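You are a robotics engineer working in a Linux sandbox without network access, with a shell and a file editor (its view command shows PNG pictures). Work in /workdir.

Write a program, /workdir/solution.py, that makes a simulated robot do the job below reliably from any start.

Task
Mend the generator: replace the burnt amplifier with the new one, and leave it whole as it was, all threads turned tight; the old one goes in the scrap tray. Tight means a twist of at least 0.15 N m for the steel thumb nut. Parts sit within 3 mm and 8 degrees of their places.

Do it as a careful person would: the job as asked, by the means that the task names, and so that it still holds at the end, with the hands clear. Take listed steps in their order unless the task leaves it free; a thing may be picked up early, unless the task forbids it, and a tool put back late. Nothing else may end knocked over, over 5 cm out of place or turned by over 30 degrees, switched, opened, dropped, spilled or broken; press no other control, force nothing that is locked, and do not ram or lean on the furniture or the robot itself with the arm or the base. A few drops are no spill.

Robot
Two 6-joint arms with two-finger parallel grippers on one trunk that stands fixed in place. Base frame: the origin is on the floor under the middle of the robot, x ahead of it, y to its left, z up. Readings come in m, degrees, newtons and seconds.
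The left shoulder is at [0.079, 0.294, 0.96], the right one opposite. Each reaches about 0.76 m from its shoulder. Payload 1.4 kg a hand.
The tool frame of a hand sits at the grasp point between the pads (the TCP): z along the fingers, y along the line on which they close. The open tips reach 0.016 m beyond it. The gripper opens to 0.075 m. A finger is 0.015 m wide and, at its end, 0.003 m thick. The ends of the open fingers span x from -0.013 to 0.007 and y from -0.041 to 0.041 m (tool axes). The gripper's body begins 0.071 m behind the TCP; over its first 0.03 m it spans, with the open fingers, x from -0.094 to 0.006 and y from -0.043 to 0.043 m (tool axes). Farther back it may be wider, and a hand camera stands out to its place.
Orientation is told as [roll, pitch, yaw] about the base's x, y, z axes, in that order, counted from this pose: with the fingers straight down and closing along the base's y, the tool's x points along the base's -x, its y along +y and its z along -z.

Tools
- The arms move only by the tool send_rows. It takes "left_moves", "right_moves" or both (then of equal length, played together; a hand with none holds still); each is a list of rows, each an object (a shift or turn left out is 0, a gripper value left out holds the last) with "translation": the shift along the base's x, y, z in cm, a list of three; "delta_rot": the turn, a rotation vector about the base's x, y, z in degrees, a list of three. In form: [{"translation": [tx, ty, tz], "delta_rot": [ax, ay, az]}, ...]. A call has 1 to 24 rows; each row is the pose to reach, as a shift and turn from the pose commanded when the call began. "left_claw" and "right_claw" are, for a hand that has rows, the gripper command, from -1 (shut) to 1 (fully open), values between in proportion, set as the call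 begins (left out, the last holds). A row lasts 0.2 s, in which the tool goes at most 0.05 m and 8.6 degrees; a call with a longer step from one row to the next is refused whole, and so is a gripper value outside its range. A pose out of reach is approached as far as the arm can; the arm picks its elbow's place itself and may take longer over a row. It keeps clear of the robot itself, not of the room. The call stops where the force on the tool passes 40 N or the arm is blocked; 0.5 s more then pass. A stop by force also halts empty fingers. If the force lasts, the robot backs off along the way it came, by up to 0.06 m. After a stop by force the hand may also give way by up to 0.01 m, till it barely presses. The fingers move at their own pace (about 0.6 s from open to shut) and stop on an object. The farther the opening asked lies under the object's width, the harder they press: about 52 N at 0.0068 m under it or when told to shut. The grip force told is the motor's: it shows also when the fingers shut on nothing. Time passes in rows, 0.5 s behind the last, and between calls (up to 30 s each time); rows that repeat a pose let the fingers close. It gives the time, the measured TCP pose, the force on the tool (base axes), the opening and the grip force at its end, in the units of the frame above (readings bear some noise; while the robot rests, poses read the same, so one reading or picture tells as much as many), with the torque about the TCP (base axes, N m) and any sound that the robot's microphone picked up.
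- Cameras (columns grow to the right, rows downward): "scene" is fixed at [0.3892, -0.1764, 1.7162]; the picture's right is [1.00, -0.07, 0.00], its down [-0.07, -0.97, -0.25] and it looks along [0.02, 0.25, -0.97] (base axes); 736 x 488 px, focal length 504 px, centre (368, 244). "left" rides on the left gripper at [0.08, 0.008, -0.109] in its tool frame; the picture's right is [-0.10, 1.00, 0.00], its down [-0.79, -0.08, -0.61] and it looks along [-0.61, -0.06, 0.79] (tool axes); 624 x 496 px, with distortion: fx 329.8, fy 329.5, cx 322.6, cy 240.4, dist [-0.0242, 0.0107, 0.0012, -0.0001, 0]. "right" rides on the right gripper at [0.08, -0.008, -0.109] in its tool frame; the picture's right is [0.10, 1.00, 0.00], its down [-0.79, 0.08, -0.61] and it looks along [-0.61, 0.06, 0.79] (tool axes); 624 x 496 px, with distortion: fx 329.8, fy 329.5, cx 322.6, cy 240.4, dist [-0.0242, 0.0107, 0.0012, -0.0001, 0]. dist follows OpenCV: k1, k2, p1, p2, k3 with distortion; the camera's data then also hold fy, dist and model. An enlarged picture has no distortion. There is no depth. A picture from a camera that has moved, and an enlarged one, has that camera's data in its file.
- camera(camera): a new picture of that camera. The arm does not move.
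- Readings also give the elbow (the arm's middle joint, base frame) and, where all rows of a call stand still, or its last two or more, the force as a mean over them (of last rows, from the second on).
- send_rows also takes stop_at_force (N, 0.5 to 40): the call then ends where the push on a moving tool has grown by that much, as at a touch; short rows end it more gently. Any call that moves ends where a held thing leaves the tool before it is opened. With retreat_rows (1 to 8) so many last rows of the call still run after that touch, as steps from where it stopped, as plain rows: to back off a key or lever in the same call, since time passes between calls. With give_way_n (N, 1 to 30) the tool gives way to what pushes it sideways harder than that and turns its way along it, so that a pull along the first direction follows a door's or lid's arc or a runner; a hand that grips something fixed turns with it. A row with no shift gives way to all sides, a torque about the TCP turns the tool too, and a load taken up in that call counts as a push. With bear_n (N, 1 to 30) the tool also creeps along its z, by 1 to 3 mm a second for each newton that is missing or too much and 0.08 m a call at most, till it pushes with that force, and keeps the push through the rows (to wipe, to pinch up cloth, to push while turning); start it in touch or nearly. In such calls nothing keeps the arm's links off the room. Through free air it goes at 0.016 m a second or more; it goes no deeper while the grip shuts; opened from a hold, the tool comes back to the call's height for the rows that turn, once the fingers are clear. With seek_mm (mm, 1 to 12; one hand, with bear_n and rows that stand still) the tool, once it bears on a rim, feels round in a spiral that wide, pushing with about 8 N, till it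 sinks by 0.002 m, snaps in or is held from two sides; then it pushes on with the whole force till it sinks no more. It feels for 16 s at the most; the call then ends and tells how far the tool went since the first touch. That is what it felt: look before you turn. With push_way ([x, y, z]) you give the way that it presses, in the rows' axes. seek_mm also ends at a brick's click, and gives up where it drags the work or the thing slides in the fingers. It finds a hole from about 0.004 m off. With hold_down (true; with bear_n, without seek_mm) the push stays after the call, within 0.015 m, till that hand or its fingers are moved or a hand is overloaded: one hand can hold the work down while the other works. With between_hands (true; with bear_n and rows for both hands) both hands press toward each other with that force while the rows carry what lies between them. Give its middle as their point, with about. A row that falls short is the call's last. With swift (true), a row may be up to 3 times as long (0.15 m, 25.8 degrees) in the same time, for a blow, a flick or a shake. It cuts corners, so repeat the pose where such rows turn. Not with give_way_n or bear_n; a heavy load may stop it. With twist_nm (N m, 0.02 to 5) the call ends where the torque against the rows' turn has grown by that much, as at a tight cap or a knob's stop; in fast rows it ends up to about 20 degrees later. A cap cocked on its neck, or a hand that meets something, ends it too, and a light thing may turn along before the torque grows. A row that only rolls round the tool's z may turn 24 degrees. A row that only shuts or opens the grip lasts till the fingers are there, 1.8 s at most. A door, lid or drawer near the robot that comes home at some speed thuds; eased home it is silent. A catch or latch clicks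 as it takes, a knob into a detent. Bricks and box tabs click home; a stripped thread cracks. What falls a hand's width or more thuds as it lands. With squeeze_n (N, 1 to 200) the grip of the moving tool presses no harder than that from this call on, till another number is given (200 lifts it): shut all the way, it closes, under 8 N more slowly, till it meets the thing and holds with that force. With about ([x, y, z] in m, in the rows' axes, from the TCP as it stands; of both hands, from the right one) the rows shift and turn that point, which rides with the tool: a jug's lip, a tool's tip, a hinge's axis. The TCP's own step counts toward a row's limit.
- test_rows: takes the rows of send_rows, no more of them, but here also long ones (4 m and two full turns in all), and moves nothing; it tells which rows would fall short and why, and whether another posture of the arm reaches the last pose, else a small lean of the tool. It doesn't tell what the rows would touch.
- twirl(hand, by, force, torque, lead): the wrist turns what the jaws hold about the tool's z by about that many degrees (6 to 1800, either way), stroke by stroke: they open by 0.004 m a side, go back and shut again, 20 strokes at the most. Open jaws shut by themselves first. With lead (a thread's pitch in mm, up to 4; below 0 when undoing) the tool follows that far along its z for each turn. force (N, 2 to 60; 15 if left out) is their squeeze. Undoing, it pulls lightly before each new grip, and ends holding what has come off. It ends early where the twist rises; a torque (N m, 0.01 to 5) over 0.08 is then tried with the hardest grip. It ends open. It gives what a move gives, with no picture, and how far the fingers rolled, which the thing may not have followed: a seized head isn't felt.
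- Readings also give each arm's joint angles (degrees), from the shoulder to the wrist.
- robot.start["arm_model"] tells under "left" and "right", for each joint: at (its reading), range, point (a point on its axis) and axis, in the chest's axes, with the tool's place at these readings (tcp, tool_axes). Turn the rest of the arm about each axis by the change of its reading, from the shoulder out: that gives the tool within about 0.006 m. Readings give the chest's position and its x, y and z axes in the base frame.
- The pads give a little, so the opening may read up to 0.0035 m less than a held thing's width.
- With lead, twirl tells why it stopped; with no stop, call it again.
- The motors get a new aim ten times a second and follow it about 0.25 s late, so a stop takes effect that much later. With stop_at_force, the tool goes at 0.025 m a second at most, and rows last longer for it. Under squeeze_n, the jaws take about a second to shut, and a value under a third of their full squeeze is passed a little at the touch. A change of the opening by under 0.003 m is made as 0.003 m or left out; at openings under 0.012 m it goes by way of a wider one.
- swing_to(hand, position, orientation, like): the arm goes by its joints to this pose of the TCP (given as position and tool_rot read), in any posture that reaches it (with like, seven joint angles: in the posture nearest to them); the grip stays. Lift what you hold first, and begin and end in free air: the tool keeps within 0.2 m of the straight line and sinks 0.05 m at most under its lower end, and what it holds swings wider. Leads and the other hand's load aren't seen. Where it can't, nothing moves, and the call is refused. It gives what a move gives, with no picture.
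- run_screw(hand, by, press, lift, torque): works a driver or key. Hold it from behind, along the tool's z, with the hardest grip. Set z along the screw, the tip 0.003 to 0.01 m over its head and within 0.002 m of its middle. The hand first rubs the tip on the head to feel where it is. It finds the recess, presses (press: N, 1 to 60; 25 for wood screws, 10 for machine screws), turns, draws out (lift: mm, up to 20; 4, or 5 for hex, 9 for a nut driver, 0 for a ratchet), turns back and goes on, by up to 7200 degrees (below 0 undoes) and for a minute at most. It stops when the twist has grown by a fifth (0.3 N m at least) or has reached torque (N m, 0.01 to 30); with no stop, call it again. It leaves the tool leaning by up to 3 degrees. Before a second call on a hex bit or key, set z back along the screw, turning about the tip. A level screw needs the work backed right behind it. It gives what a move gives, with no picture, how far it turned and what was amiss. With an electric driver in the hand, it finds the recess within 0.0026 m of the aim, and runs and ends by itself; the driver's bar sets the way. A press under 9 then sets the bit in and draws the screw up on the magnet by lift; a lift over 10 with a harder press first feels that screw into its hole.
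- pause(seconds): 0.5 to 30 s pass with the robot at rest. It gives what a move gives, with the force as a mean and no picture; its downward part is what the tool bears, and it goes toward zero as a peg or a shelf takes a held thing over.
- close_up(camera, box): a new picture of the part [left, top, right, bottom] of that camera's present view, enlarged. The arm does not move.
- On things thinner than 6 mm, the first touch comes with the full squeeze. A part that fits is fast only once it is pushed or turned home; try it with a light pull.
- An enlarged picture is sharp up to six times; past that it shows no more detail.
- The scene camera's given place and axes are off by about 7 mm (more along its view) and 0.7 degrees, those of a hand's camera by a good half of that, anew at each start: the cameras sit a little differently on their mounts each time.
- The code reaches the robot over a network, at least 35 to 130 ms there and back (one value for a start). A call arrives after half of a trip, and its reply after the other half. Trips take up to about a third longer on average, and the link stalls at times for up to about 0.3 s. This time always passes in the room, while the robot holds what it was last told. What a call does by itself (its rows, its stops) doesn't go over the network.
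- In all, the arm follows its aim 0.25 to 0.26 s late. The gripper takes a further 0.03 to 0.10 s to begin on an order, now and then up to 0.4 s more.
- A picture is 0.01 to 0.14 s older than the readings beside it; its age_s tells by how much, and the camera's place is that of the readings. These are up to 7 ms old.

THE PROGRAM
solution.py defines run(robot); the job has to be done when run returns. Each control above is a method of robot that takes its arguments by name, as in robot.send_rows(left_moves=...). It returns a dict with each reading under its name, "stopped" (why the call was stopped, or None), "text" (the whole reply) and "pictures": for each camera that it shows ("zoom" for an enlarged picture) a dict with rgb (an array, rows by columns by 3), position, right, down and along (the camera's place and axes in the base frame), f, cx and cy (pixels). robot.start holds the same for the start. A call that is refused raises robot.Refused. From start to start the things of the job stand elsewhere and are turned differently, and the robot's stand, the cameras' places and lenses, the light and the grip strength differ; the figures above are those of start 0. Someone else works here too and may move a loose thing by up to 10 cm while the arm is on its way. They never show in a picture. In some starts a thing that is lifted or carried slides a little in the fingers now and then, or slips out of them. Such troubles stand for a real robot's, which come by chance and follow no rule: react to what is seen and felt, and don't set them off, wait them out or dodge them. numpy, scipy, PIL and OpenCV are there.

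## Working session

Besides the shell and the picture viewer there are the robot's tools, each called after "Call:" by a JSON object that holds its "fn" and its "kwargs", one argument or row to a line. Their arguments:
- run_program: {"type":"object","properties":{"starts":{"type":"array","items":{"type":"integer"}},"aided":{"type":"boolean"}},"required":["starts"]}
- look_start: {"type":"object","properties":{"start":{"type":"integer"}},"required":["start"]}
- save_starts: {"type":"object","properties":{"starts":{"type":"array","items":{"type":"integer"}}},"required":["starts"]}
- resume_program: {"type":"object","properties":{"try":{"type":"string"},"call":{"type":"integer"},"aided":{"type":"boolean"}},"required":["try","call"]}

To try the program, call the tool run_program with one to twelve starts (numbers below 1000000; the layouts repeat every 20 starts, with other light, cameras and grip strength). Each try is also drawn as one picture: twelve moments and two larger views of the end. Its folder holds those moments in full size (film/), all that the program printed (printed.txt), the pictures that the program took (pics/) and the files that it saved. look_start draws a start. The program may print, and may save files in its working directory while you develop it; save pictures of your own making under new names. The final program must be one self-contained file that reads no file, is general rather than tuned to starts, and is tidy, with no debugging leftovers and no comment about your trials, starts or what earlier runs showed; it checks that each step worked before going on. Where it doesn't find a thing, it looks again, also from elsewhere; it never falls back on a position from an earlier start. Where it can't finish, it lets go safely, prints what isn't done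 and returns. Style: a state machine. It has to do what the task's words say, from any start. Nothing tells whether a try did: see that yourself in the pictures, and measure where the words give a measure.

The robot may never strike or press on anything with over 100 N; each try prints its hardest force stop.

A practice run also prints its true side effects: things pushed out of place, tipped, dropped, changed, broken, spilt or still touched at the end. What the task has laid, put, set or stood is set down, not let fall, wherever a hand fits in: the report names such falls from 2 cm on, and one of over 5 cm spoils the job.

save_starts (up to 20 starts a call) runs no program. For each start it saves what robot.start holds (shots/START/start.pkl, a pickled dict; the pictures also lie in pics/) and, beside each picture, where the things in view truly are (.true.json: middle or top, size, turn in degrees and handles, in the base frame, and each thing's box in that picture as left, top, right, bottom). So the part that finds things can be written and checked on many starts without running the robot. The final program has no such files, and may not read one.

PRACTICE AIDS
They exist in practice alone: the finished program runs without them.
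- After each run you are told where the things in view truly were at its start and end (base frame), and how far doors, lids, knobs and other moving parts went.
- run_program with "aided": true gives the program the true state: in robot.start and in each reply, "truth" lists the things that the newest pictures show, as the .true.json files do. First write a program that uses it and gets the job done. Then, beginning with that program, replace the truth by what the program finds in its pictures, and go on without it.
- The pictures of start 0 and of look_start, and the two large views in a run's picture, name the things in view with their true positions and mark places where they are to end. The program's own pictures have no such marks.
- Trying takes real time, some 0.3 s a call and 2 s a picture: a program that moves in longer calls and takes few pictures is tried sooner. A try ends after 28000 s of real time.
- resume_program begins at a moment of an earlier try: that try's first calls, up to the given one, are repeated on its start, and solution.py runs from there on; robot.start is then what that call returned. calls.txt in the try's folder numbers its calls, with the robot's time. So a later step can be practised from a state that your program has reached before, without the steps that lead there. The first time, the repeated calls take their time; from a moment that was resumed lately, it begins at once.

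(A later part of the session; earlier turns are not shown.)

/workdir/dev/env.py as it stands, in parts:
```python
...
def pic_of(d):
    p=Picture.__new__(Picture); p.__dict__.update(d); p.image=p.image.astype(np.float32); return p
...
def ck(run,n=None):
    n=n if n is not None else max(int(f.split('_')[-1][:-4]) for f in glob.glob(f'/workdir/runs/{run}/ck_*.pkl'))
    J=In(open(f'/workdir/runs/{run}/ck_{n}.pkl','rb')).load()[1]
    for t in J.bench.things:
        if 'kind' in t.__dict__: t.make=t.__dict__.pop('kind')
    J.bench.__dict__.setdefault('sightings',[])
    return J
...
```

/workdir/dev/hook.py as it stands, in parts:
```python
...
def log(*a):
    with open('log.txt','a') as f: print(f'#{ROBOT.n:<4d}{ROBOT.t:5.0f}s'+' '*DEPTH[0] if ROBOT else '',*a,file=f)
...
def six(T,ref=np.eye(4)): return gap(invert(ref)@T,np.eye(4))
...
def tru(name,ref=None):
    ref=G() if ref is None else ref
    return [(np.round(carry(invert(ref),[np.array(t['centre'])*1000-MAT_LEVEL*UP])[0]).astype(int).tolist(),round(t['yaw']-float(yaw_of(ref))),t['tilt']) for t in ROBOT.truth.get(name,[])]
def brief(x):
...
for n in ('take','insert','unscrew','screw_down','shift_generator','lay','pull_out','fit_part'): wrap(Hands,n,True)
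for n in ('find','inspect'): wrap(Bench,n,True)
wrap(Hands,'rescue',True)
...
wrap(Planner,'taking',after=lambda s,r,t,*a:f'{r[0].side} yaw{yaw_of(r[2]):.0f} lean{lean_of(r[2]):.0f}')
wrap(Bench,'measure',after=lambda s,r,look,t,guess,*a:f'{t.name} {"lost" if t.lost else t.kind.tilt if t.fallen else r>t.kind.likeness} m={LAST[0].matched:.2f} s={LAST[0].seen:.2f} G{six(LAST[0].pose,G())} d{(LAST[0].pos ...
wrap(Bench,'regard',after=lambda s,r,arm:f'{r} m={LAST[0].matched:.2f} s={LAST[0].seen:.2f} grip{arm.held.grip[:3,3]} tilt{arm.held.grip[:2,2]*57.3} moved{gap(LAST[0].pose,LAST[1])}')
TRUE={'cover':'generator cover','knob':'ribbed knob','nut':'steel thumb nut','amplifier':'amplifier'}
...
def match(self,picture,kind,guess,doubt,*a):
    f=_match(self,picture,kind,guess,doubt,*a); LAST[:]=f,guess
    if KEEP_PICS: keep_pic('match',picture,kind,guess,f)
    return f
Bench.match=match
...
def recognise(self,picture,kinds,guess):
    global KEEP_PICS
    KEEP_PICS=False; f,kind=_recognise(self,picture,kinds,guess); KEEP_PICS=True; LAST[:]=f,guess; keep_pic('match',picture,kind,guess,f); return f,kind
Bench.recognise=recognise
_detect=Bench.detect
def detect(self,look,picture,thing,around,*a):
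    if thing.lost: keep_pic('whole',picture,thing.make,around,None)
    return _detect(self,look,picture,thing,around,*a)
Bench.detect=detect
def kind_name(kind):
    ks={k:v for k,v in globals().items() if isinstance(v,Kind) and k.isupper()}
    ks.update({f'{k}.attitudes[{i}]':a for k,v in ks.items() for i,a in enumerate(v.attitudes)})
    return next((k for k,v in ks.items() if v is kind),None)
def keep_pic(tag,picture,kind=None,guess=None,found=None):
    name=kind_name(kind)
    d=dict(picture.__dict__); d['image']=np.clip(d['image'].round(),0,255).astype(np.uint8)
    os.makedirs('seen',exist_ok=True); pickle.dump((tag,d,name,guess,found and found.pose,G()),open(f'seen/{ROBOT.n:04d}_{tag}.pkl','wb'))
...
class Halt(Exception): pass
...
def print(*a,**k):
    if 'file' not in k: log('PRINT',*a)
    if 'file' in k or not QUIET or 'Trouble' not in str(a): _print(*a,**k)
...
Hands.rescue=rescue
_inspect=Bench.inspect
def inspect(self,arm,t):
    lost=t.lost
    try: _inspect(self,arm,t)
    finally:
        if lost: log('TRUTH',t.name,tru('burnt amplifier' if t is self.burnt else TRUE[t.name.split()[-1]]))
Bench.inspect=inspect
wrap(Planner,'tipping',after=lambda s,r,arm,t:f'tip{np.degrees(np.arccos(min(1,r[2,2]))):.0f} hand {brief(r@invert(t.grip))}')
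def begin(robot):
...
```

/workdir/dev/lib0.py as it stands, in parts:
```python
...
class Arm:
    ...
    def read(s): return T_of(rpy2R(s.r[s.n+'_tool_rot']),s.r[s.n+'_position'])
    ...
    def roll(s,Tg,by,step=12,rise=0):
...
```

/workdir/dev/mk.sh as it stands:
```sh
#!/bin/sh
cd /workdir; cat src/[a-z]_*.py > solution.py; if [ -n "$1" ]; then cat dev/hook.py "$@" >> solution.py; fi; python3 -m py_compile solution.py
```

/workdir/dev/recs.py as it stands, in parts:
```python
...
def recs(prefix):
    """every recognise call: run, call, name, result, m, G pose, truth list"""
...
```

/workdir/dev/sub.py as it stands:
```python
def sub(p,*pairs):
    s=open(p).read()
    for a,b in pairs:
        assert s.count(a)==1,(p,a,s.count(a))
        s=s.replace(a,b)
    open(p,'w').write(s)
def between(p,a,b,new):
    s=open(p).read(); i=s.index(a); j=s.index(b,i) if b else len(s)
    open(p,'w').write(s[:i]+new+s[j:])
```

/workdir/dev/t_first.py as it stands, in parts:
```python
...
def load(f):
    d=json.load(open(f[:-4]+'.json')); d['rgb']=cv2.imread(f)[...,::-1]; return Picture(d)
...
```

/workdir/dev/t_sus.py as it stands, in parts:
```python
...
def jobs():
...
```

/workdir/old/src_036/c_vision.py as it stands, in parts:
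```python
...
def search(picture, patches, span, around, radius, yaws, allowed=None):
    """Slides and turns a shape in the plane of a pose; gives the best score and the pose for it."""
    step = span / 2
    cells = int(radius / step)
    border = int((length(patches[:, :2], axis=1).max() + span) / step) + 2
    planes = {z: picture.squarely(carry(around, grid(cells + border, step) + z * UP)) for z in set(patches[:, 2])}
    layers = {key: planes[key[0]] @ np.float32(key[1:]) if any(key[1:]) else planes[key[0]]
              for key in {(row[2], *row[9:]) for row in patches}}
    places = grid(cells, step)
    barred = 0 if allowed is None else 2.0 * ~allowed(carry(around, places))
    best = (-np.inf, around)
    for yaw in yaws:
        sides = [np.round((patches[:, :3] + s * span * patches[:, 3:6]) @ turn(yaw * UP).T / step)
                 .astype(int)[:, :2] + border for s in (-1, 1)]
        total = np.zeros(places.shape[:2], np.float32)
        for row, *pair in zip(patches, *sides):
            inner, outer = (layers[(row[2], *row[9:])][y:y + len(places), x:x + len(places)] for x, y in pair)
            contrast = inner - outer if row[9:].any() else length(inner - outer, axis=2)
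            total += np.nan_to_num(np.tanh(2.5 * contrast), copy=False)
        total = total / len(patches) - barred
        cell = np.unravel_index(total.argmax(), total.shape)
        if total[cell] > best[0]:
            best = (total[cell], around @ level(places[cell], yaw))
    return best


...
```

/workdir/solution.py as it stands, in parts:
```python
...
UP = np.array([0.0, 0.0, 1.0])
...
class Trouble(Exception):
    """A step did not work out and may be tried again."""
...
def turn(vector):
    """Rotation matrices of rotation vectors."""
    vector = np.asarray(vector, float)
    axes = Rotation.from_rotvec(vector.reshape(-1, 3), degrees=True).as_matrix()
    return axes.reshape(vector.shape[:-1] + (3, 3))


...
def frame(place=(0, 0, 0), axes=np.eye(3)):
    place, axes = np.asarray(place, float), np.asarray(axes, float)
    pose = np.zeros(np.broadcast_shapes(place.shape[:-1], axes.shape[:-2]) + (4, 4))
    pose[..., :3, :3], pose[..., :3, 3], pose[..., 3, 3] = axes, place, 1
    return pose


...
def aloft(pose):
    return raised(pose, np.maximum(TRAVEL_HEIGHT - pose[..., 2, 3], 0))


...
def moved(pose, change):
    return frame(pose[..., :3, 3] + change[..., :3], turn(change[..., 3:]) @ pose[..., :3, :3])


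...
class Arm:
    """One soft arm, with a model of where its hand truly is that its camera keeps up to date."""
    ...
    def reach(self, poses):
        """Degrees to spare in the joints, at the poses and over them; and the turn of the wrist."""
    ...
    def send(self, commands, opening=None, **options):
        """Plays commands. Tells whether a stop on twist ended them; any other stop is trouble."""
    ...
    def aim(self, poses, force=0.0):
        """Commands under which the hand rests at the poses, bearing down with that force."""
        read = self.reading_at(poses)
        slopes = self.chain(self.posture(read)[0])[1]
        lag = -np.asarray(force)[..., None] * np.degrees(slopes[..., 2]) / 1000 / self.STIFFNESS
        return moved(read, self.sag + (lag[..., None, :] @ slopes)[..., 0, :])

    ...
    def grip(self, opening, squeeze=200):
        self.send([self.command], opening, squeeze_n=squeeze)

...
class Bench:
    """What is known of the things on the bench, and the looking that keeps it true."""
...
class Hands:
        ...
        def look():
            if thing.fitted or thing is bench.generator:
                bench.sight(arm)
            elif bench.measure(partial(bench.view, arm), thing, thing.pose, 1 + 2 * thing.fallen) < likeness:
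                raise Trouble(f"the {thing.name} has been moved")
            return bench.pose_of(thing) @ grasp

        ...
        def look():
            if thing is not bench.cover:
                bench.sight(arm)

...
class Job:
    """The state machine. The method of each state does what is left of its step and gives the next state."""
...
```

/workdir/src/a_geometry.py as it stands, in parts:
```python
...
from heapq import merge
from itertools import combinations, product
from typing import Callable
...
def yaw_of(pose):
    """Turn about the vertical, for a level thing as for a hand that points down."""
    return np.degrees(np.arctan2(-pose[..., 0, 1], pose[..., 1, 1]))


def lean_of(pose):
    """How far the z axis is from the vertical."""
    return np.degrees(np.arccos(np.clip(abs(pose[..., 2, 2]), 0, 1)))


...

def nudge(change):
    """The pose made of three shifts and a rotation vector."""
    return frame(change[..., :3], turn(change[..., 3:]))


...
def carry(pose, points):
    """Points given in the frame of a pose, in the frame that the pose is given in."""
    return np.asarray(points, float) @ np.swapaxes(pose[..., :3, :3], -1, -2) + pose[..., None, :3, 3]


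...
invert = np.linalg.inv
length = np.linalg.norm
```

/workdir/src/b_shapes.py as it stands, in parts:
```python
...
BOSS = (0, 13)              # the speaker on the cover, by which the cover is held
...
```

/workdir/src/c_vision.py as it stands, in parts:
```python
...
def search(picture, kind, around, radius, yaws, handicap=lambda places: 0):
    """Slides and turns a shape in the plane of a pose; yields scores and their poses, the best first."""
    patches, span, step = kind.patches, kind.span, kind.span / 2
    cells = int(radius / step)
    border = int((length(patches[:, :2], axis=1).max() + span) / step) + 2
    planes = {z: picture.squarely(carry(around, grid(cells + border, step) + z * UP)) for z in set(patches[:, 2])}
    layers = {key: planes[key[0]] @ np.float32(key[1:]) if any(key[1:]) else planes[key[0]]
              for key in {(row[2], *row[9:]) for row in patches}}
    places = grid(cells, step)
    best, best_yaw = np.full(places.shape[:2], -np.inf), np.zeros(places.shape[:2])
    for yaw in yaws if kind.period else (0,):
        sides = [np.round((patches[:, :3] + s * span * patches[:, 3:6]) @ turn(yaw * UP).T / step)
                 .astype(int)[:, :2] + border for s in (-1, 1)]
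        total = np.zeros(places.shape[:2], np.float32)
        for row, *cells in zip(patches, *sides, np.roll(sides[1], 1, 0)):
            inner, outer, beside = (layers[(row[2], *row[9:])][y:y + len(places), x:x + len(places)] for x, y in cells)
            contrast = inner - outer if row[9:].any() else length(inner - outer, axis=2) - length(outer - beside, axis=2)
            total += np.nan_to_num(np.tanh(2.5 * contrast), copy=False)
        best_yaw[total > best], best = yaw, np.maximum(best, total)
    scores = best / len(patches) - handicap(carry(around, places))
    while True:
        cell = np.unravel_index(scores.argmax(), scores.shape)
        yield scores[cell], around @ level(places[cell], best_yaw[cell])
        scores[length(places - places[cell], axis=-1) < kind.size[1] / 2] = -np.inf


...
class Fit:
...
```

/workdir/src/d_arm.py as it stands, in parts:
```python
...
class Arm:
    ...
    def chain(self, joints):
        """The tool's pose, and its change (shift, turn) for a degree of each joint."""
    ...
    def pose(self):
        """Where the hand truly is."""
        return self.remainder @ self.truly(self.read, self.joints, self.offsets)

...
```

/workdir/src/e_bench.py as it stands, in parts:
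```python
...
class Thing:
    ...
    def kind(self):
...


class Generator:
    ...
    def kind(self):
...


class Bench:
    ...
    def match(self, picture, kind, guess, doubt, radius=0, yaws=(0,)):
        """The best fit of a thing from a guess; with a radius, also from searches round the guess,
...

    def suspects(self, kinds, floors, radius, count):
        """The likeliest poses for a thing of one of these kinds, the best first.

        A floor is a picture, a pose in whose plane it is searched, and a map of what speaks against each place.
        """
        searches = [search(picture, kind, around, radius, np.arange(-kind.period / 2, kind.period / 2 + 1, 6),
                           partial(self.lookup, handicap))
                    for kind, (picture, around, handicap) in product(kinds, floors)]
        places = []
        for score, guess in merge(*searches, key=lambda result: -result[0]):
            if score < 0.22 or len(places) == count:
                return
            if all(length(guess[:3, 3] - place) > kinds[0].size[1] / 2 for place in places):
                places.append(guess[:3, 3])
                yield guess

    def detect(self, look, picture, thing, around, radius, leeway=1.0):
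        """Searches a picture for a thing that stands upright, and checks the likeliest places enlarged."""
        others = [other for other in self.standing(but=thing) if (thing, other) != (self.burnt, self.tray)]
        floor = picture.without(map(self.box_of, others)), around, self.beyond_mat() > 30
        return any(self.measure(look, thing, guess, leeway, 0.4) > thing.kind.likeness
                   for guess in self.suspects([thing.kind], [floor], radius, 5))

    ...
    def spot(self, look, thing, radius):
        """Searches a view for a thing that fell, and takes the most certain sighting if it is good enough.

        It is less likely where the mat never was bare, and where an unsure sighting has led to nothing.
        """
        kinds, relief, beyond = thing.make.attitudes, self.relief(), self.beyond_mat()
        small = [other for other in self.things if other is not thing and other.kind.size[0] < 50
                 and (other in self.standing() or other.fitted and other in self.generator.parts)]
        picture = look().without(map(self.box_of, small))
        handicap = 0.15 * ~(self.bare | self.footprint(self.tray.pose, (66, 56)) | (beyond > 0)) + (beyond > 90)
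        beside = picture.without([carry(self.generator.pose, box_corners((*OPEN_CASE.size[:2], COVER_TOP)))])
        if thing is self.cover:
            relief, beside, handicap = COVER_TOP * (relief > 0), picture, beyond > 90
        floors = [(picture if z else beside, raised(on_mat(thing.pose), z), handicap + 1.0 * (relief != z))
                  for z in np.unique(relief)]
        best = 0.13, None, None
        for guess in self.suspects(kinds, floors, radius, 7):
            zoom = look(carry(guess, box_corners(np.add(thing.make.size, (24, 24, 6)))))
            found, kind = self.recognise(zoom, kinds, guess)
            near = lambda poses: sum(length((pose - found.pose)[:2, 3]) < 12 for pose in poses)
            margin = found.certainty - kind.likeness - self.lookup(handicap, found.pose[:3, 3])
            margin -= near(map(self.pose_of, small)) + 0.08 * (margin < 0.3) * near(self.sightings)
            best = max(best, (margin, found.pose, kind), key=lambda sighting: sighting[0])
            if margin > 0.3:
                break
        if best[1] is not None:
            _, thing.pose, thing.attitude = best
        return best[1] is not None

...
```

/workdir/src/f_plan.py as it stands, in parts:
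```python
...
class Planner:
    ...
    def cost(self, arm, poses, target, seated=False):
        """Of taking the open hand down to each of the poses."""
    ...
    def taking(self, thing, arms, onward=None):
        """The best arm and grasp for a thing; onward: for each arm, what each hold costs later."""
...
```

```bash
cd /workdir && cat > /tmp/a.py <<'E'
exec(open("/workdir/dev/t_sus.py").read().split("\nif __name__")[0])
_search=search; LOG=[]
def search(picture,kind,around,*a):
    for s,g in _search(picture,kind,around,*a): LOG.append((g,s,kind.tilt)); yield s,g
def two(j):
    run,c,w,name,truth=j; LOG.clear()
    J=ck(run,c); b=J.bench; t=next(x for x in b.things if x.name==name)
    tag,d,_,around,_,G=pickle.load(open(f'/workdir/runs/{run}/seen/{w:04d}_whole.pkl','rb')); p=pic_of(d)
    t.grip=None; t.fallen=True; t.fitted=False; t.pose=around; gs=[]
    def rec(pic,kinds,g): gs.append(g); return Fit(g,0,0,0),kinds[0]
    b.recognise=rec; b.spot(lambda *a:p,t,160); W=carry(G,np.array([x[0] for x in truth],float))
    s=run[-2:]+':'
    for g in gs:
        e=next(x for x in LOG if x[0] is g); q=(invert(G)@g)[:3,3]; s+=f' {"*" if length((W-g[:3,3])[:,:2],axis=1).min()<20 else ""}{e[1]:.2f}/{e[2]:.0f}({q[0]:.0f},{q[1]:.0f},{q[2]:.0f})'
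    return s
with Pool(2) as P: print('\n'.join(P.map(two,[j for j in jobs() if (j[0][-2:],j[3]) in (('66','left nut'),('69','right nut'),('69','left nut'),('70','right nut'),('75','right nut'),('76','left nut'),('67','right nut'),('73','right nut'))])))
E
export OMP_NUM_THREADS=1 OPENBLAS_NUM_THREADS=1; python3 /tmp/a.py
```

```text
66: 0.71/90(-25,15,39) 0.70/90(23,-27,39) 0.69/90(-13,7,53) 0.68/90(-3,16,53) 0.65/90(-9,33,39) 0.64/90(-57,99,0) *0.61/180(27,114,0)
67: 0.92/90(288,121,0) 0.90/90(272,121,0) 0.82/90(149,-29,0) 0.82/90(165,-29,0) 0.61/90(206,1,0) *0.60/90(128,30,0) *0.50/90(140,30,0)
69: 0.72/90(22,-41,39) 0.66/90(-36,-29,39) 0.66/90(-24,27,39) 0.65/90(-24,12,39) 0.62/90(-9,35,39) 0.60/90(-18,12,53) 0.57/90(3,25,53)
69: 0.77/90(-36,8,39) 0.70/90(-12,21,53) 0.67/90(-28,27,39) 0.65/90(-23,7,39) 0.63/90(-15,7,53) *0.54/90(-77,90,0) 0.51/90(-139,266,0)
70: 0.84/90(198,-38,0) 0.83/90(181,-36,0) 0.70/90(25,-46,39) 0.63/90(143,-124,0) 0.62/90(-15,-2,39) 0.61/90(56,20,39) 0.61/90(-2,-8,39)
73: 0.78/90(189,-22,0) 0.77/90(172,-22,0) 0.58/90(104,213,0) 0.56/90(21,0,39) 0.55/90(30,-48,39) *0.51/90(103,23,0) 0.50/90(35,-36,39)
75: 0.64/90(26,-43,39) 0.60/90(261,80,0) 0.58/90(124,194,0) 0.58/90(33,-26,39) 0.57/90(69,198,0) 0.57/90(150,193,0) 0.57/90(97,196,0)
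76: 0.73/90(-25,11,39) 0.69/90(-9,35,39) 0.64/90(23,-28,39) 0.63/90(-25,28,39) 0.58/90(-9,33,53) 0.58/90(2,17,53) 0.57/90(-17,19,53)
```

```bash
cd /workdir && python3 - <<'E'
exec(open('dev/sub.py').read())
between('src/e_bench.py','    def suspects(','    def detect(','''    def suspects(self, kind, floors, radius):
        """The likeliest poses for a thing, the best first.

        A floor is a picture, a pose in whose plane it is searched, and a map of what speaks against each place.
        """
        yaws = np.arange(-kind.period / 2, kind.period / 2, 6)
        searches = [search(picture, kind, around, radius, yaws, partial(self.lookup, handicap))
                    for picture, around, handicap in floors]
        return [guess for score, guess in islice(merge(*searches, key=lambda result: -result[0]), 5) if score > 0.22]

''')
sub('src/e_bench.py',("self.suspects([thing.kind], [floor], radius, 5)","self.suspects(thing.kind, [floor], radius)"),
("""        best = 0.13, None, None
        for guess in self.suspects(kinds, floors, radius, 7):
""","""        best, tried = (0.13, None, None), []
        for guess in chain(*zip_longest(*(self.suspects(kind, floors, radius) for kind in kinds))):
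            if guess is None or close_to(guess, tried):
                continue
            tried.append(guess)
"""),
("""            near = lambda poses: sum(length((pose - found.pose)[:2, 3]) < 12 for pose in poses)
""",""),
("""            margin -= near(map(self.pose_of, small)) + 0.08 * (margin < 0.3) * near(self.sightings)
""","""            margin -= 0.08 * (margin < 0.3) * close_to(found.pose, self.sightings)
            margin -= close_to(found.pose, map(self.pose_of, small))
"""),
("handicap + 1.0 * (relief != z))","2 * handicap + (relief != z))"))
sub('src/a_geometry.py',("import combinations, product","import chain, combinations, islice, product, zip_longest"),
('''def nudge(change):''','''def close_to(pose, others):
    """How many of the others lie at about the same place on the bench."""
    return sum(length((other - pose)[:2, 3]) < 12 for other in others)


def nudge(change):'''))
E
export OMP_NUM_THREADS=1 OPENBLAS_NUM_THREADS=1; python3 dev/t_sus.py | cut -c1-100; cp src/c_vision.py /tmp/c_beside.py; python3 - <<'E'
exec(open('/workdir/dev/sub.py').read())
sub('/workdir/src/c_vision.py',("""        for row, *cells in zip(patches, *sides, np.roll(sides[1], 1, 0)):
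            inner, outer, beside = (layers[(row[2], *row[9:])][y:y + len(places), x:x + len(places)] for x, y in cells)
            contrast = inner - outer if row[9:].any() else length(inner - outer, axis=2) - length(outer - beside, axis=2)
""","""        for row, *pair in zip(patches, *sides):
            inner, outer = (layers[(row[2], *row[9:])][y:y + len(places), x:x + len(places)] for x, y in pair)
            contrast = inner - outer if row[9:].any() else length(inner - outer, axis=2)
"""))
E
python3 dev/t_sus.py | grep -v "rank [12] " | cut -c1-100
```

```text
64 47
66 pitch knob   rank 1 of 7 inview True dist 18 ([-110, -33, 8], 180, 180) z0.0 1s
67 right nut    rank 1 of 7 inview True dist 70 ([145, 33, 7], 169, 0) z0.0 6s
67 burnt amplif rank 2 of 6 inview True dist 23 ([94, 41, 13], -47, 95) z0.0 0s
68 volume knob  rank 2 of 7 inview True dist 44 ([35, 11, 50], 217, 90) z39.0 1s
69 pitch knob   rank 1 of 9 inview True dist 33 ([-18, -41, 50], 54, 90) z39.0 1s
69 volume knob  rank 2 of 7 inview True dist 10 ([13, -81, 8], 8, 180) z0.0 1s
69 right nut    rank 2 of 7 inview True dist 73 ([-65, 91, 7], 13, 180) z0.0 7s
69 cover        rank 1 of 5 inview True dist 21 ([-34, 61, 39], 0, 39) z0.0 0s
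70 pitch knob   rank 1 of 8 inview True dist 10 ([-18, -100, 8], 17, 180) z0.0 1s
70 right nut    rank None of 6 inview True dist 179 ([161, -148, 13], -84, 90) z 6s
71 burnt amplif rank 1 of 8 inview True dist 29 ([13, 39, 29], 181, 148) z10.0 0s
72 right nut    rank 2 of 8 inview True dist 160 ([193, -26, 10], 53, 30) z0.0 7s
72 burnt amplif rank None of 6 inview False dist 91 ([-16, -31, 31], 215, 121) z 0s
74 burnt amplif rank 2 of 8 inview True dist 80 ([2, 43, 29], 192, 48) z10.0 0s
76 right nut    rank 1 of 9 inview True dist 40 ([61, 50, 49], 156, 31) z39.0 6s
76 burnt amplif rank 2 of 7 inview True dist 41 ([-33, 13, 22], 174, 0) z10.0 0s
77 pitch knob   rank 1 of 9 inview True dist 68 ([-50, -3, 50], 6, 90) z39.0 1s
64 43
67 right nut    rank 6 of 7 inview True dist 70 ([145, 33, 7], 169, 0) z0.0 3s
69 right nut    rank None of 7 inview True dist 73 ([-65, 91, 7], 13, 180) z 3s
70 right nut    rank None of 8 inview True dist 179 ([161, -148, 13], -84, 90) z 4s
72 burnt amplif rank None of 6 inview False dist 91 ([-16, -31, 31], 215, 121) z 0s
76 left nut     rank 3 of 5 inview True dist 16 ([-25, 88, 7], 153, 180) z0.0 4s
```

```bash
cd /workdir && cp /tmp/c_beside.py src/c_vision.py && python3 - <<'E'
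exec(open('/workdir/dev/sub.py').read())
sub('/workdir/src/c_vision.py',("""        for row, *cells in zip(patches, *sides, np.roll(sides[1], 1, 0)):
            inner, outer, beside = (layers[(row[2], *row[9:])][y:y + len(places), x:x + len(places)] for x, y in cells)
            contrast = inner - outer if row[9:].any() else length(inner - outer, axis=2) - length(outer - beside, axis=2)
""","""        for row, *spots in zip(patches, *sides, np.roll(sides[1], 1, 0)):
            inner, outer, beside = (layers[(row[2], *row[9:])][y:y + len(places), x:x + len(places)] for x, y in spots)
            contrast = inner - outer
            if not row[9:].any():
                contrast = length(contrast, axis=2) - length(outer - beside, axis=2)
"""))
E
cat > /tmp/a.py <<'E'
exec(open("/workdir/dev/recs.py").read())
done=set()
for d in sorted(glob.glob('/workdir/runs/036*')):
    run=os.path.basename(d)
    for l in open(d+'/log.txt'):
        m=re.match(r"#(\d+).*no hand can get at the (.*)\.",l)
        if not m or not os.path.exists(f'{d}/ck_{m[1]}.pkl'): continue
        J=ck(run,int(m[1])); b=J.bench; t=next(x for x in b.things if x.name==m[2])
        if t.attitude is None: continue
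        q=(invert(b.generator.pose)@t.pose)[:3,3]; key=(run,m[2],tuple(np.round(q[:2]/15)))
        if key in done or (length(q[:2]-BOSS)<25 and q[2]>30 and 'amp' not in m[2]): continue
        done.add(key); s=''
        for k in (t.kind,t.kind.crosswise):
            if k is None: continue
            t.attitude=k
            try: a,h,g=J.hands.planner.taking(t,b.arms); s+=f' {a.side} lean{lean_of(t.pose@g):.0f} cost{J.hands.planner.cost(a,(t.pose@g)[None],t)[0]:.0f}'
            except Trouble: s+=' NO'
        print(run[-2:],m[1],m[2],q,t.kind.tilt,f'{lean_of(t.pose):.0f} y{yaw_of(invert(b.generator.pose)@t.pose):.0f}',s)
E
python3 /tmp/a.py
```

```text
68 62 pitch knob [-28.3 -15.6  36.1] 0.0 6 y44  left lean6 cost24
70 374 burnt amplifier [-6.4 -6.3 14.8] 0.0 17 y102  right lean3 cost26 right lean3 cost25
70 407 burnt amplifier [-5.2 -9.3 18.5] 0.0 15 y101  right lean12 cost35 right lean23 cost50
72 75 volume knob [39.4 -1.2 37. ] 0.0 1 y46  left lean1 cost24
73 77 pitch knob [ 42.5 -53.3   0.5] 90 1 y89  NO
74 77 volume knob [39.5 -7.8 38.1] 0.0 1 y45  left lean1 cost16
74 381 burnt amplifier [-9.6 39.1 24.2] 0.0 45 y174  left lean24 cost24 left lean9 cost24
75 378 burnt amplifier [-8.7 14.8 11.7] 0.0 1 y-179  left lean1 cost1 left lean1 cost14
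75 426 burnt amplifier [-6.5 13.7 12.8] 0.0 0 y-180  left lean0 cost0 left lean0 cost5
76 59 pitch knob [ -6.6 -26.6  38.6] 0.0 1 y45  left lean6 cost29
77 47 pitch knob [-43.2  -2.   41. ] 90 2 y95  left lean14 cost41
```

```bash
cd /workdir && python3 - <<'E'
exec(open('dev/sub.py').read())
sub('dev/hook.py',('''{"lost" if t.lost else t.kind.tilt if t.fallen else r>t.kind.likeness}''','''{r>t.kind.likeness}'''),
("for n in ('find','inspect'):","for n in ('find','inspect','seek'):"),
("keep_pic('match',picture,kind,guess,f); return f,kind","keep_pic('match',picture,kind,guess,f)\n    log(f'recognise: {kind.tilt:.0f} c={f.certainty:.2f} m={f.matched:.2f} s={f.seen:.2f} G{six(f.pose,G())[:3]} l{lean_of(f.pose):.0f}'); return f,kind"),
("""_detect=Bench.detect
def detect(self,look,picture,thing,around,*a):
    if thing.lost: keep_pic('whole',picture,thing.make,around,None)
    return _detect(self,look,picture,thing,around,*a)
Bench.detect=detect
""","""_spot=Bench.spot
def spot(self,look,t,radius):
    def look2(*a):
        p=look(*a)
        if not a: keep_pic('whole',p,t.make,t.pose,None); look2.truth=tru(TRUE[t.name.split()[-1]] if t is not self.burnt else 'burnt amplifier')
        return p
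    r=_spot(self,look2,t,radius); log('SPOT',t.name,radius,r,(f'{t.kind.tilt:.0f} {six(t.pose,G())[:3]} l{lean_of(t.pose):.0f}' if r else ''),'TRUTH',look2.truth); return r
Bench.spot=spot
"""),
("    return next((k for k,v in ks.items() if v is kind),None)","    ks.update({f'{k}.crosswise':v.crosswise for k,v in ks.items() if v.crosswise})\n    return next((k for k,v in ks.items() if v is kind),None)"),
("""_inspect=Bench.inspect
def inspect(self,arm,t):
    lost=t.lost
    try: _inspect(self,arm,t)
    finally:
        if lost: log('TRUTH',t.name,tru('burnt amplifier' if t is self.burnt else TRUE[t.name.split()[-1]]))
Bench.inspect=inspect
""",""))
E
cat > dev/z7.py <<'E'
Job.ATTEMPTS=9; QUIET=True
DROPPED={}; RNG=[None]; ODDS={'knob':.5,'nut':.5,'cover':.5,'amplifier':1}
_travel=Arm.travel
def travel(self,pose,*a,**k):
    t=self.held
    if t is None or t.fallen or t.name.split()[-1] not in ODDS: return _travel(self,pose,*a,**k)
    if RNG[0] is None: RNG[0]=np.random.default_rng(int(abs(self.mount[0,3])*1e6))
    r=RNG[0]; back=JOB.state.name.startswith(('FIT','TIGHT'))
    if t.name in DROPPED or not back and DROPPED.setdefault(t.name+'?',r.uniform())>ODDS[t.name.split()[-1]]: return _travel(self,pose,*a,**k)
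    DROPPED[t.name]=1; small=t.kind.size[0]<50
    here=aloft(self.pose); way=(aloft(pose)-here)[:3,3]; u=way/length(way)
    at=frame(way*r.uniform(0,.9))@here
    for _ in range(20):
        w=r.uniform(0,(40 if r.uniform()<.5 else 8) if small else 8)*turn(r.uniform(0,360)*UP)[0]; P=moved(at,np.r_[0,0,0,w])
        if self.reach(P[None])[0][0]>2: break
    else: P=at
    _travel(self,frame(-25*u)@P)
    try: self.send([self.aim(frame(k*u)@P) for k in (-15,-5,5,15)],t.kind.width+6)
    except Trouble: pass
    self.grip(0); log('DROP',t.name,brief(self.pose)); JOB.failures[JOB.state]=0; raise Trouble('injected')
Arm.travel=travel
_recover2=Job.recover
def recover2(self):
    if self.failures[self.state]>=5:
        b=self.bench
        for t in list(b.things):
            if t.fallen and t.grip is None and t.kind.size[0]<30 and t.make.size[0]<30:
                log('GIVEN UP',t.name); print('gave up',t.name); t.fallen=False; t.attitude=None; self.failures[self.state]=0
                for l in (b.knobs,b.nuts,b.things):
                    if t in l: l.remove(t)
        if self.failures[self.state]>=6: print('halted in',self.state.name); raise Halt()
    _recover2(self)
Job.recover=recover2
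_seek=Bench.seek; MISSES=Counter()
def seek(self,t):
    try: _seek(self,t)
    except Trouble: JOB.failures[JOB.state]+=2; raise
Bench.seek=seek
E
cat > dev/drops.py <<'E'
import re,sys,glob
# one line per drop: what was seen, done and what went wrong
pat=sys.argv[2] if len(sys.argv)>2 else '.'
for d in sorted(glob.glob(f'/workdir/runs/{sys.argv[1]}*')):
    out=None
    def flush():
        if out and re.search(pat,out): print(out[:int(sys.argv[3]) if len(sys.argv)>3 else 260])
    for l in open(d+'/log.txt'):
        m=re.match(r'#(\d+)\s+\d+s\s*(.*)',l)
        if not m: continue
        n,t=m.groups()
        if t.startswith('rescue ') and (out is None or t[7:] not in out[:32]):
            flush(); out=f'{d[-3:].strip("t")} #{n} {t[7:].replace("amplifier","amp") if 0 else t[7:]}:'; first=True; cs=[]
        if out is None:
            if t.startswith('PRINT Trouble') and 'injected' not in t and re.search(pat,'other'): print(d[-3:].strip("t"),'#'+n,'other',t[17:130])
            continue
        if t.startswith('recognise'): cs.append(float(re.search(r'c=(\S+)',t)[1]))
        if t.startswith('SPOT'):
            g=re.match(r'SPOT .*? (\d+) True (\d+) \[(.*?)\] l(\d+) TRUTH (.*)',t)
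            if g:
                v=[round(float(x)) for x in g[3].split()]; T=eval(g[5]); near=[x for x in T if abs(x[0][0]-v[0])+abs(x[0][1]-v[1])<40]
                out+=f' <{g[2]}{"+"+g[4] if int(g[4])>9 else ""}{"/"+str(near[0][2]) if near else "/FALSE"} {max(cs):.2f}'.replace(' 0.',' .')+(f'@{v[0]},{v[1]},{v[2]}' if first else '')+'>'; first=False
            else: out+=' x' if ' 160 ' in t else ' X'
            cs=[]
        if t.startswith('tipping'): out+=' '+t.split()[1]
        if t.startswith('PRINT Trouble'): out+=' !'+'_'.join(t.split(': ')[1].replace('the ','').split()[-4:]).rstrip('.')[:22]
        if t.startswith(('RESCUED','GIVEN')): out+=' '+t.split()[0]; flush(); out=None
    flush()
E
sh dev/mk.sh dev/z7.py && python3 -c "
import ast,sys
src=open('/workdir/solution.py').read(); exec(compile(src,'s','exec'),{'__name__':'s'}); print('ok')"; python3 -m pyflakes solution.py 2>/dev/null | head
```

```text
Traceback (most recent call last):
  File "<string>", line 3, in <module>
    src=open('/workdir/solution.py').read(); exec(compile(src,'s','exec'),{'__name__':'s'}); print('ok')
                                             ~~~~^^^^^^^^^^^^^^^^^^^^^^^^^^^^^^^^^^^^^^^^^^
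  File "s", line 330, in <module>
    return wrap(cls)
    return _process_class(cls, init, repr, eq, order, unsafe_hash,
                          frozen, match_args, kw_only, slots,
                          weakref_slot)
    and _is_type(type, cls, dataclasses, dataclasses.KW_ONLY,
        ~~~~~~~~^^^^^^^^^^^^^^^^^^^^^^^^^^^^^^^^^^^^^^^^^^^^^
                 _is_kw_only))):
                 ^^^^^^^^^^^^
    ns = sys.modules.get(cls.__module__).__dict__
         ^^^^^^^^^^^^^^^^^^^^^^^^^^^^^^^^^^^^^^^^
AttributeError: 'NoneType' object has no attribute '__dict__'. Did you mean: '__dir__'?
```

```bash
cd /workdir && ls && ls src dev old | head -120 && grep -n "crosswise" src/*.py && wc -l src/*.py
```

```text
__pycache__
dev
old
pics
runs
shots
solution.py
src
start0
view
dev:
anyview.py
base.py
c1.py
c2.py
c3.py
c4.py
c5.py
cal1.pkl
cal2.pkl
drops.py
e1.py
e10.py
e2.py
e3.py
e4.py
e5.py
e6.py
e7.py
e8.py
e9.py
env.py
f1.py
f2.py
f3.py
g1.py
g2.py
g3.py
g4.py
hook.py
inside.pkl
lay.py
lib0.py
mk.sh
mont.py
pm.py
recs.py
sub.py
sv.py
t1.py
t2.py
t3.py
t4.py
t5.py
t_amp.py
t_first.py
t_plan.py
t_rec.py
t_scene.py
t_sus.py
t_tip.py
v1.py
vis.py
x1.py
x2.py
x3.py
x5.py
y1.py
y2.py
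y3.py
y4.py
y5.py
z1.py
z2.py
z3.py
z4.py
z5.py
z6.py
z7.py

old:
solution_035.py
src_028
src_029
src_033
src_036
src_1

src:
a_geometry.py
b_shapes.py
c_vision.py
d_arm.py
e_bench.py
f_plan.py
g_hands.py
h_job.py
src/b_shapes.py:229:    crosswise: "Kind" = None    # the same again, but taken by its other two sides
src/b_shapes.py:273:    return (replace(kind, crosswise=replace(by_ends, yaws=(90, 270), hold=(0, 0, 20))), side,
src/b_shapes.py:274:            replace(inverted, crosswise=replace(inverted, yaws=(0, 180), width=26, slack=5, tilt=0)))
src/g_hands.py:335:                thing.attitude = thing.kind.crosswise or thing.kind
  127 src/a_geometry.py
  308 src/b_shapes.py
  185 src/c_vision.py
  262 src/d_arm.py
  363 src/e_bench.py
  170 src/f_plan.py
  346 src/g_hands.py
  155 src/h_job.py
 1916 total
```

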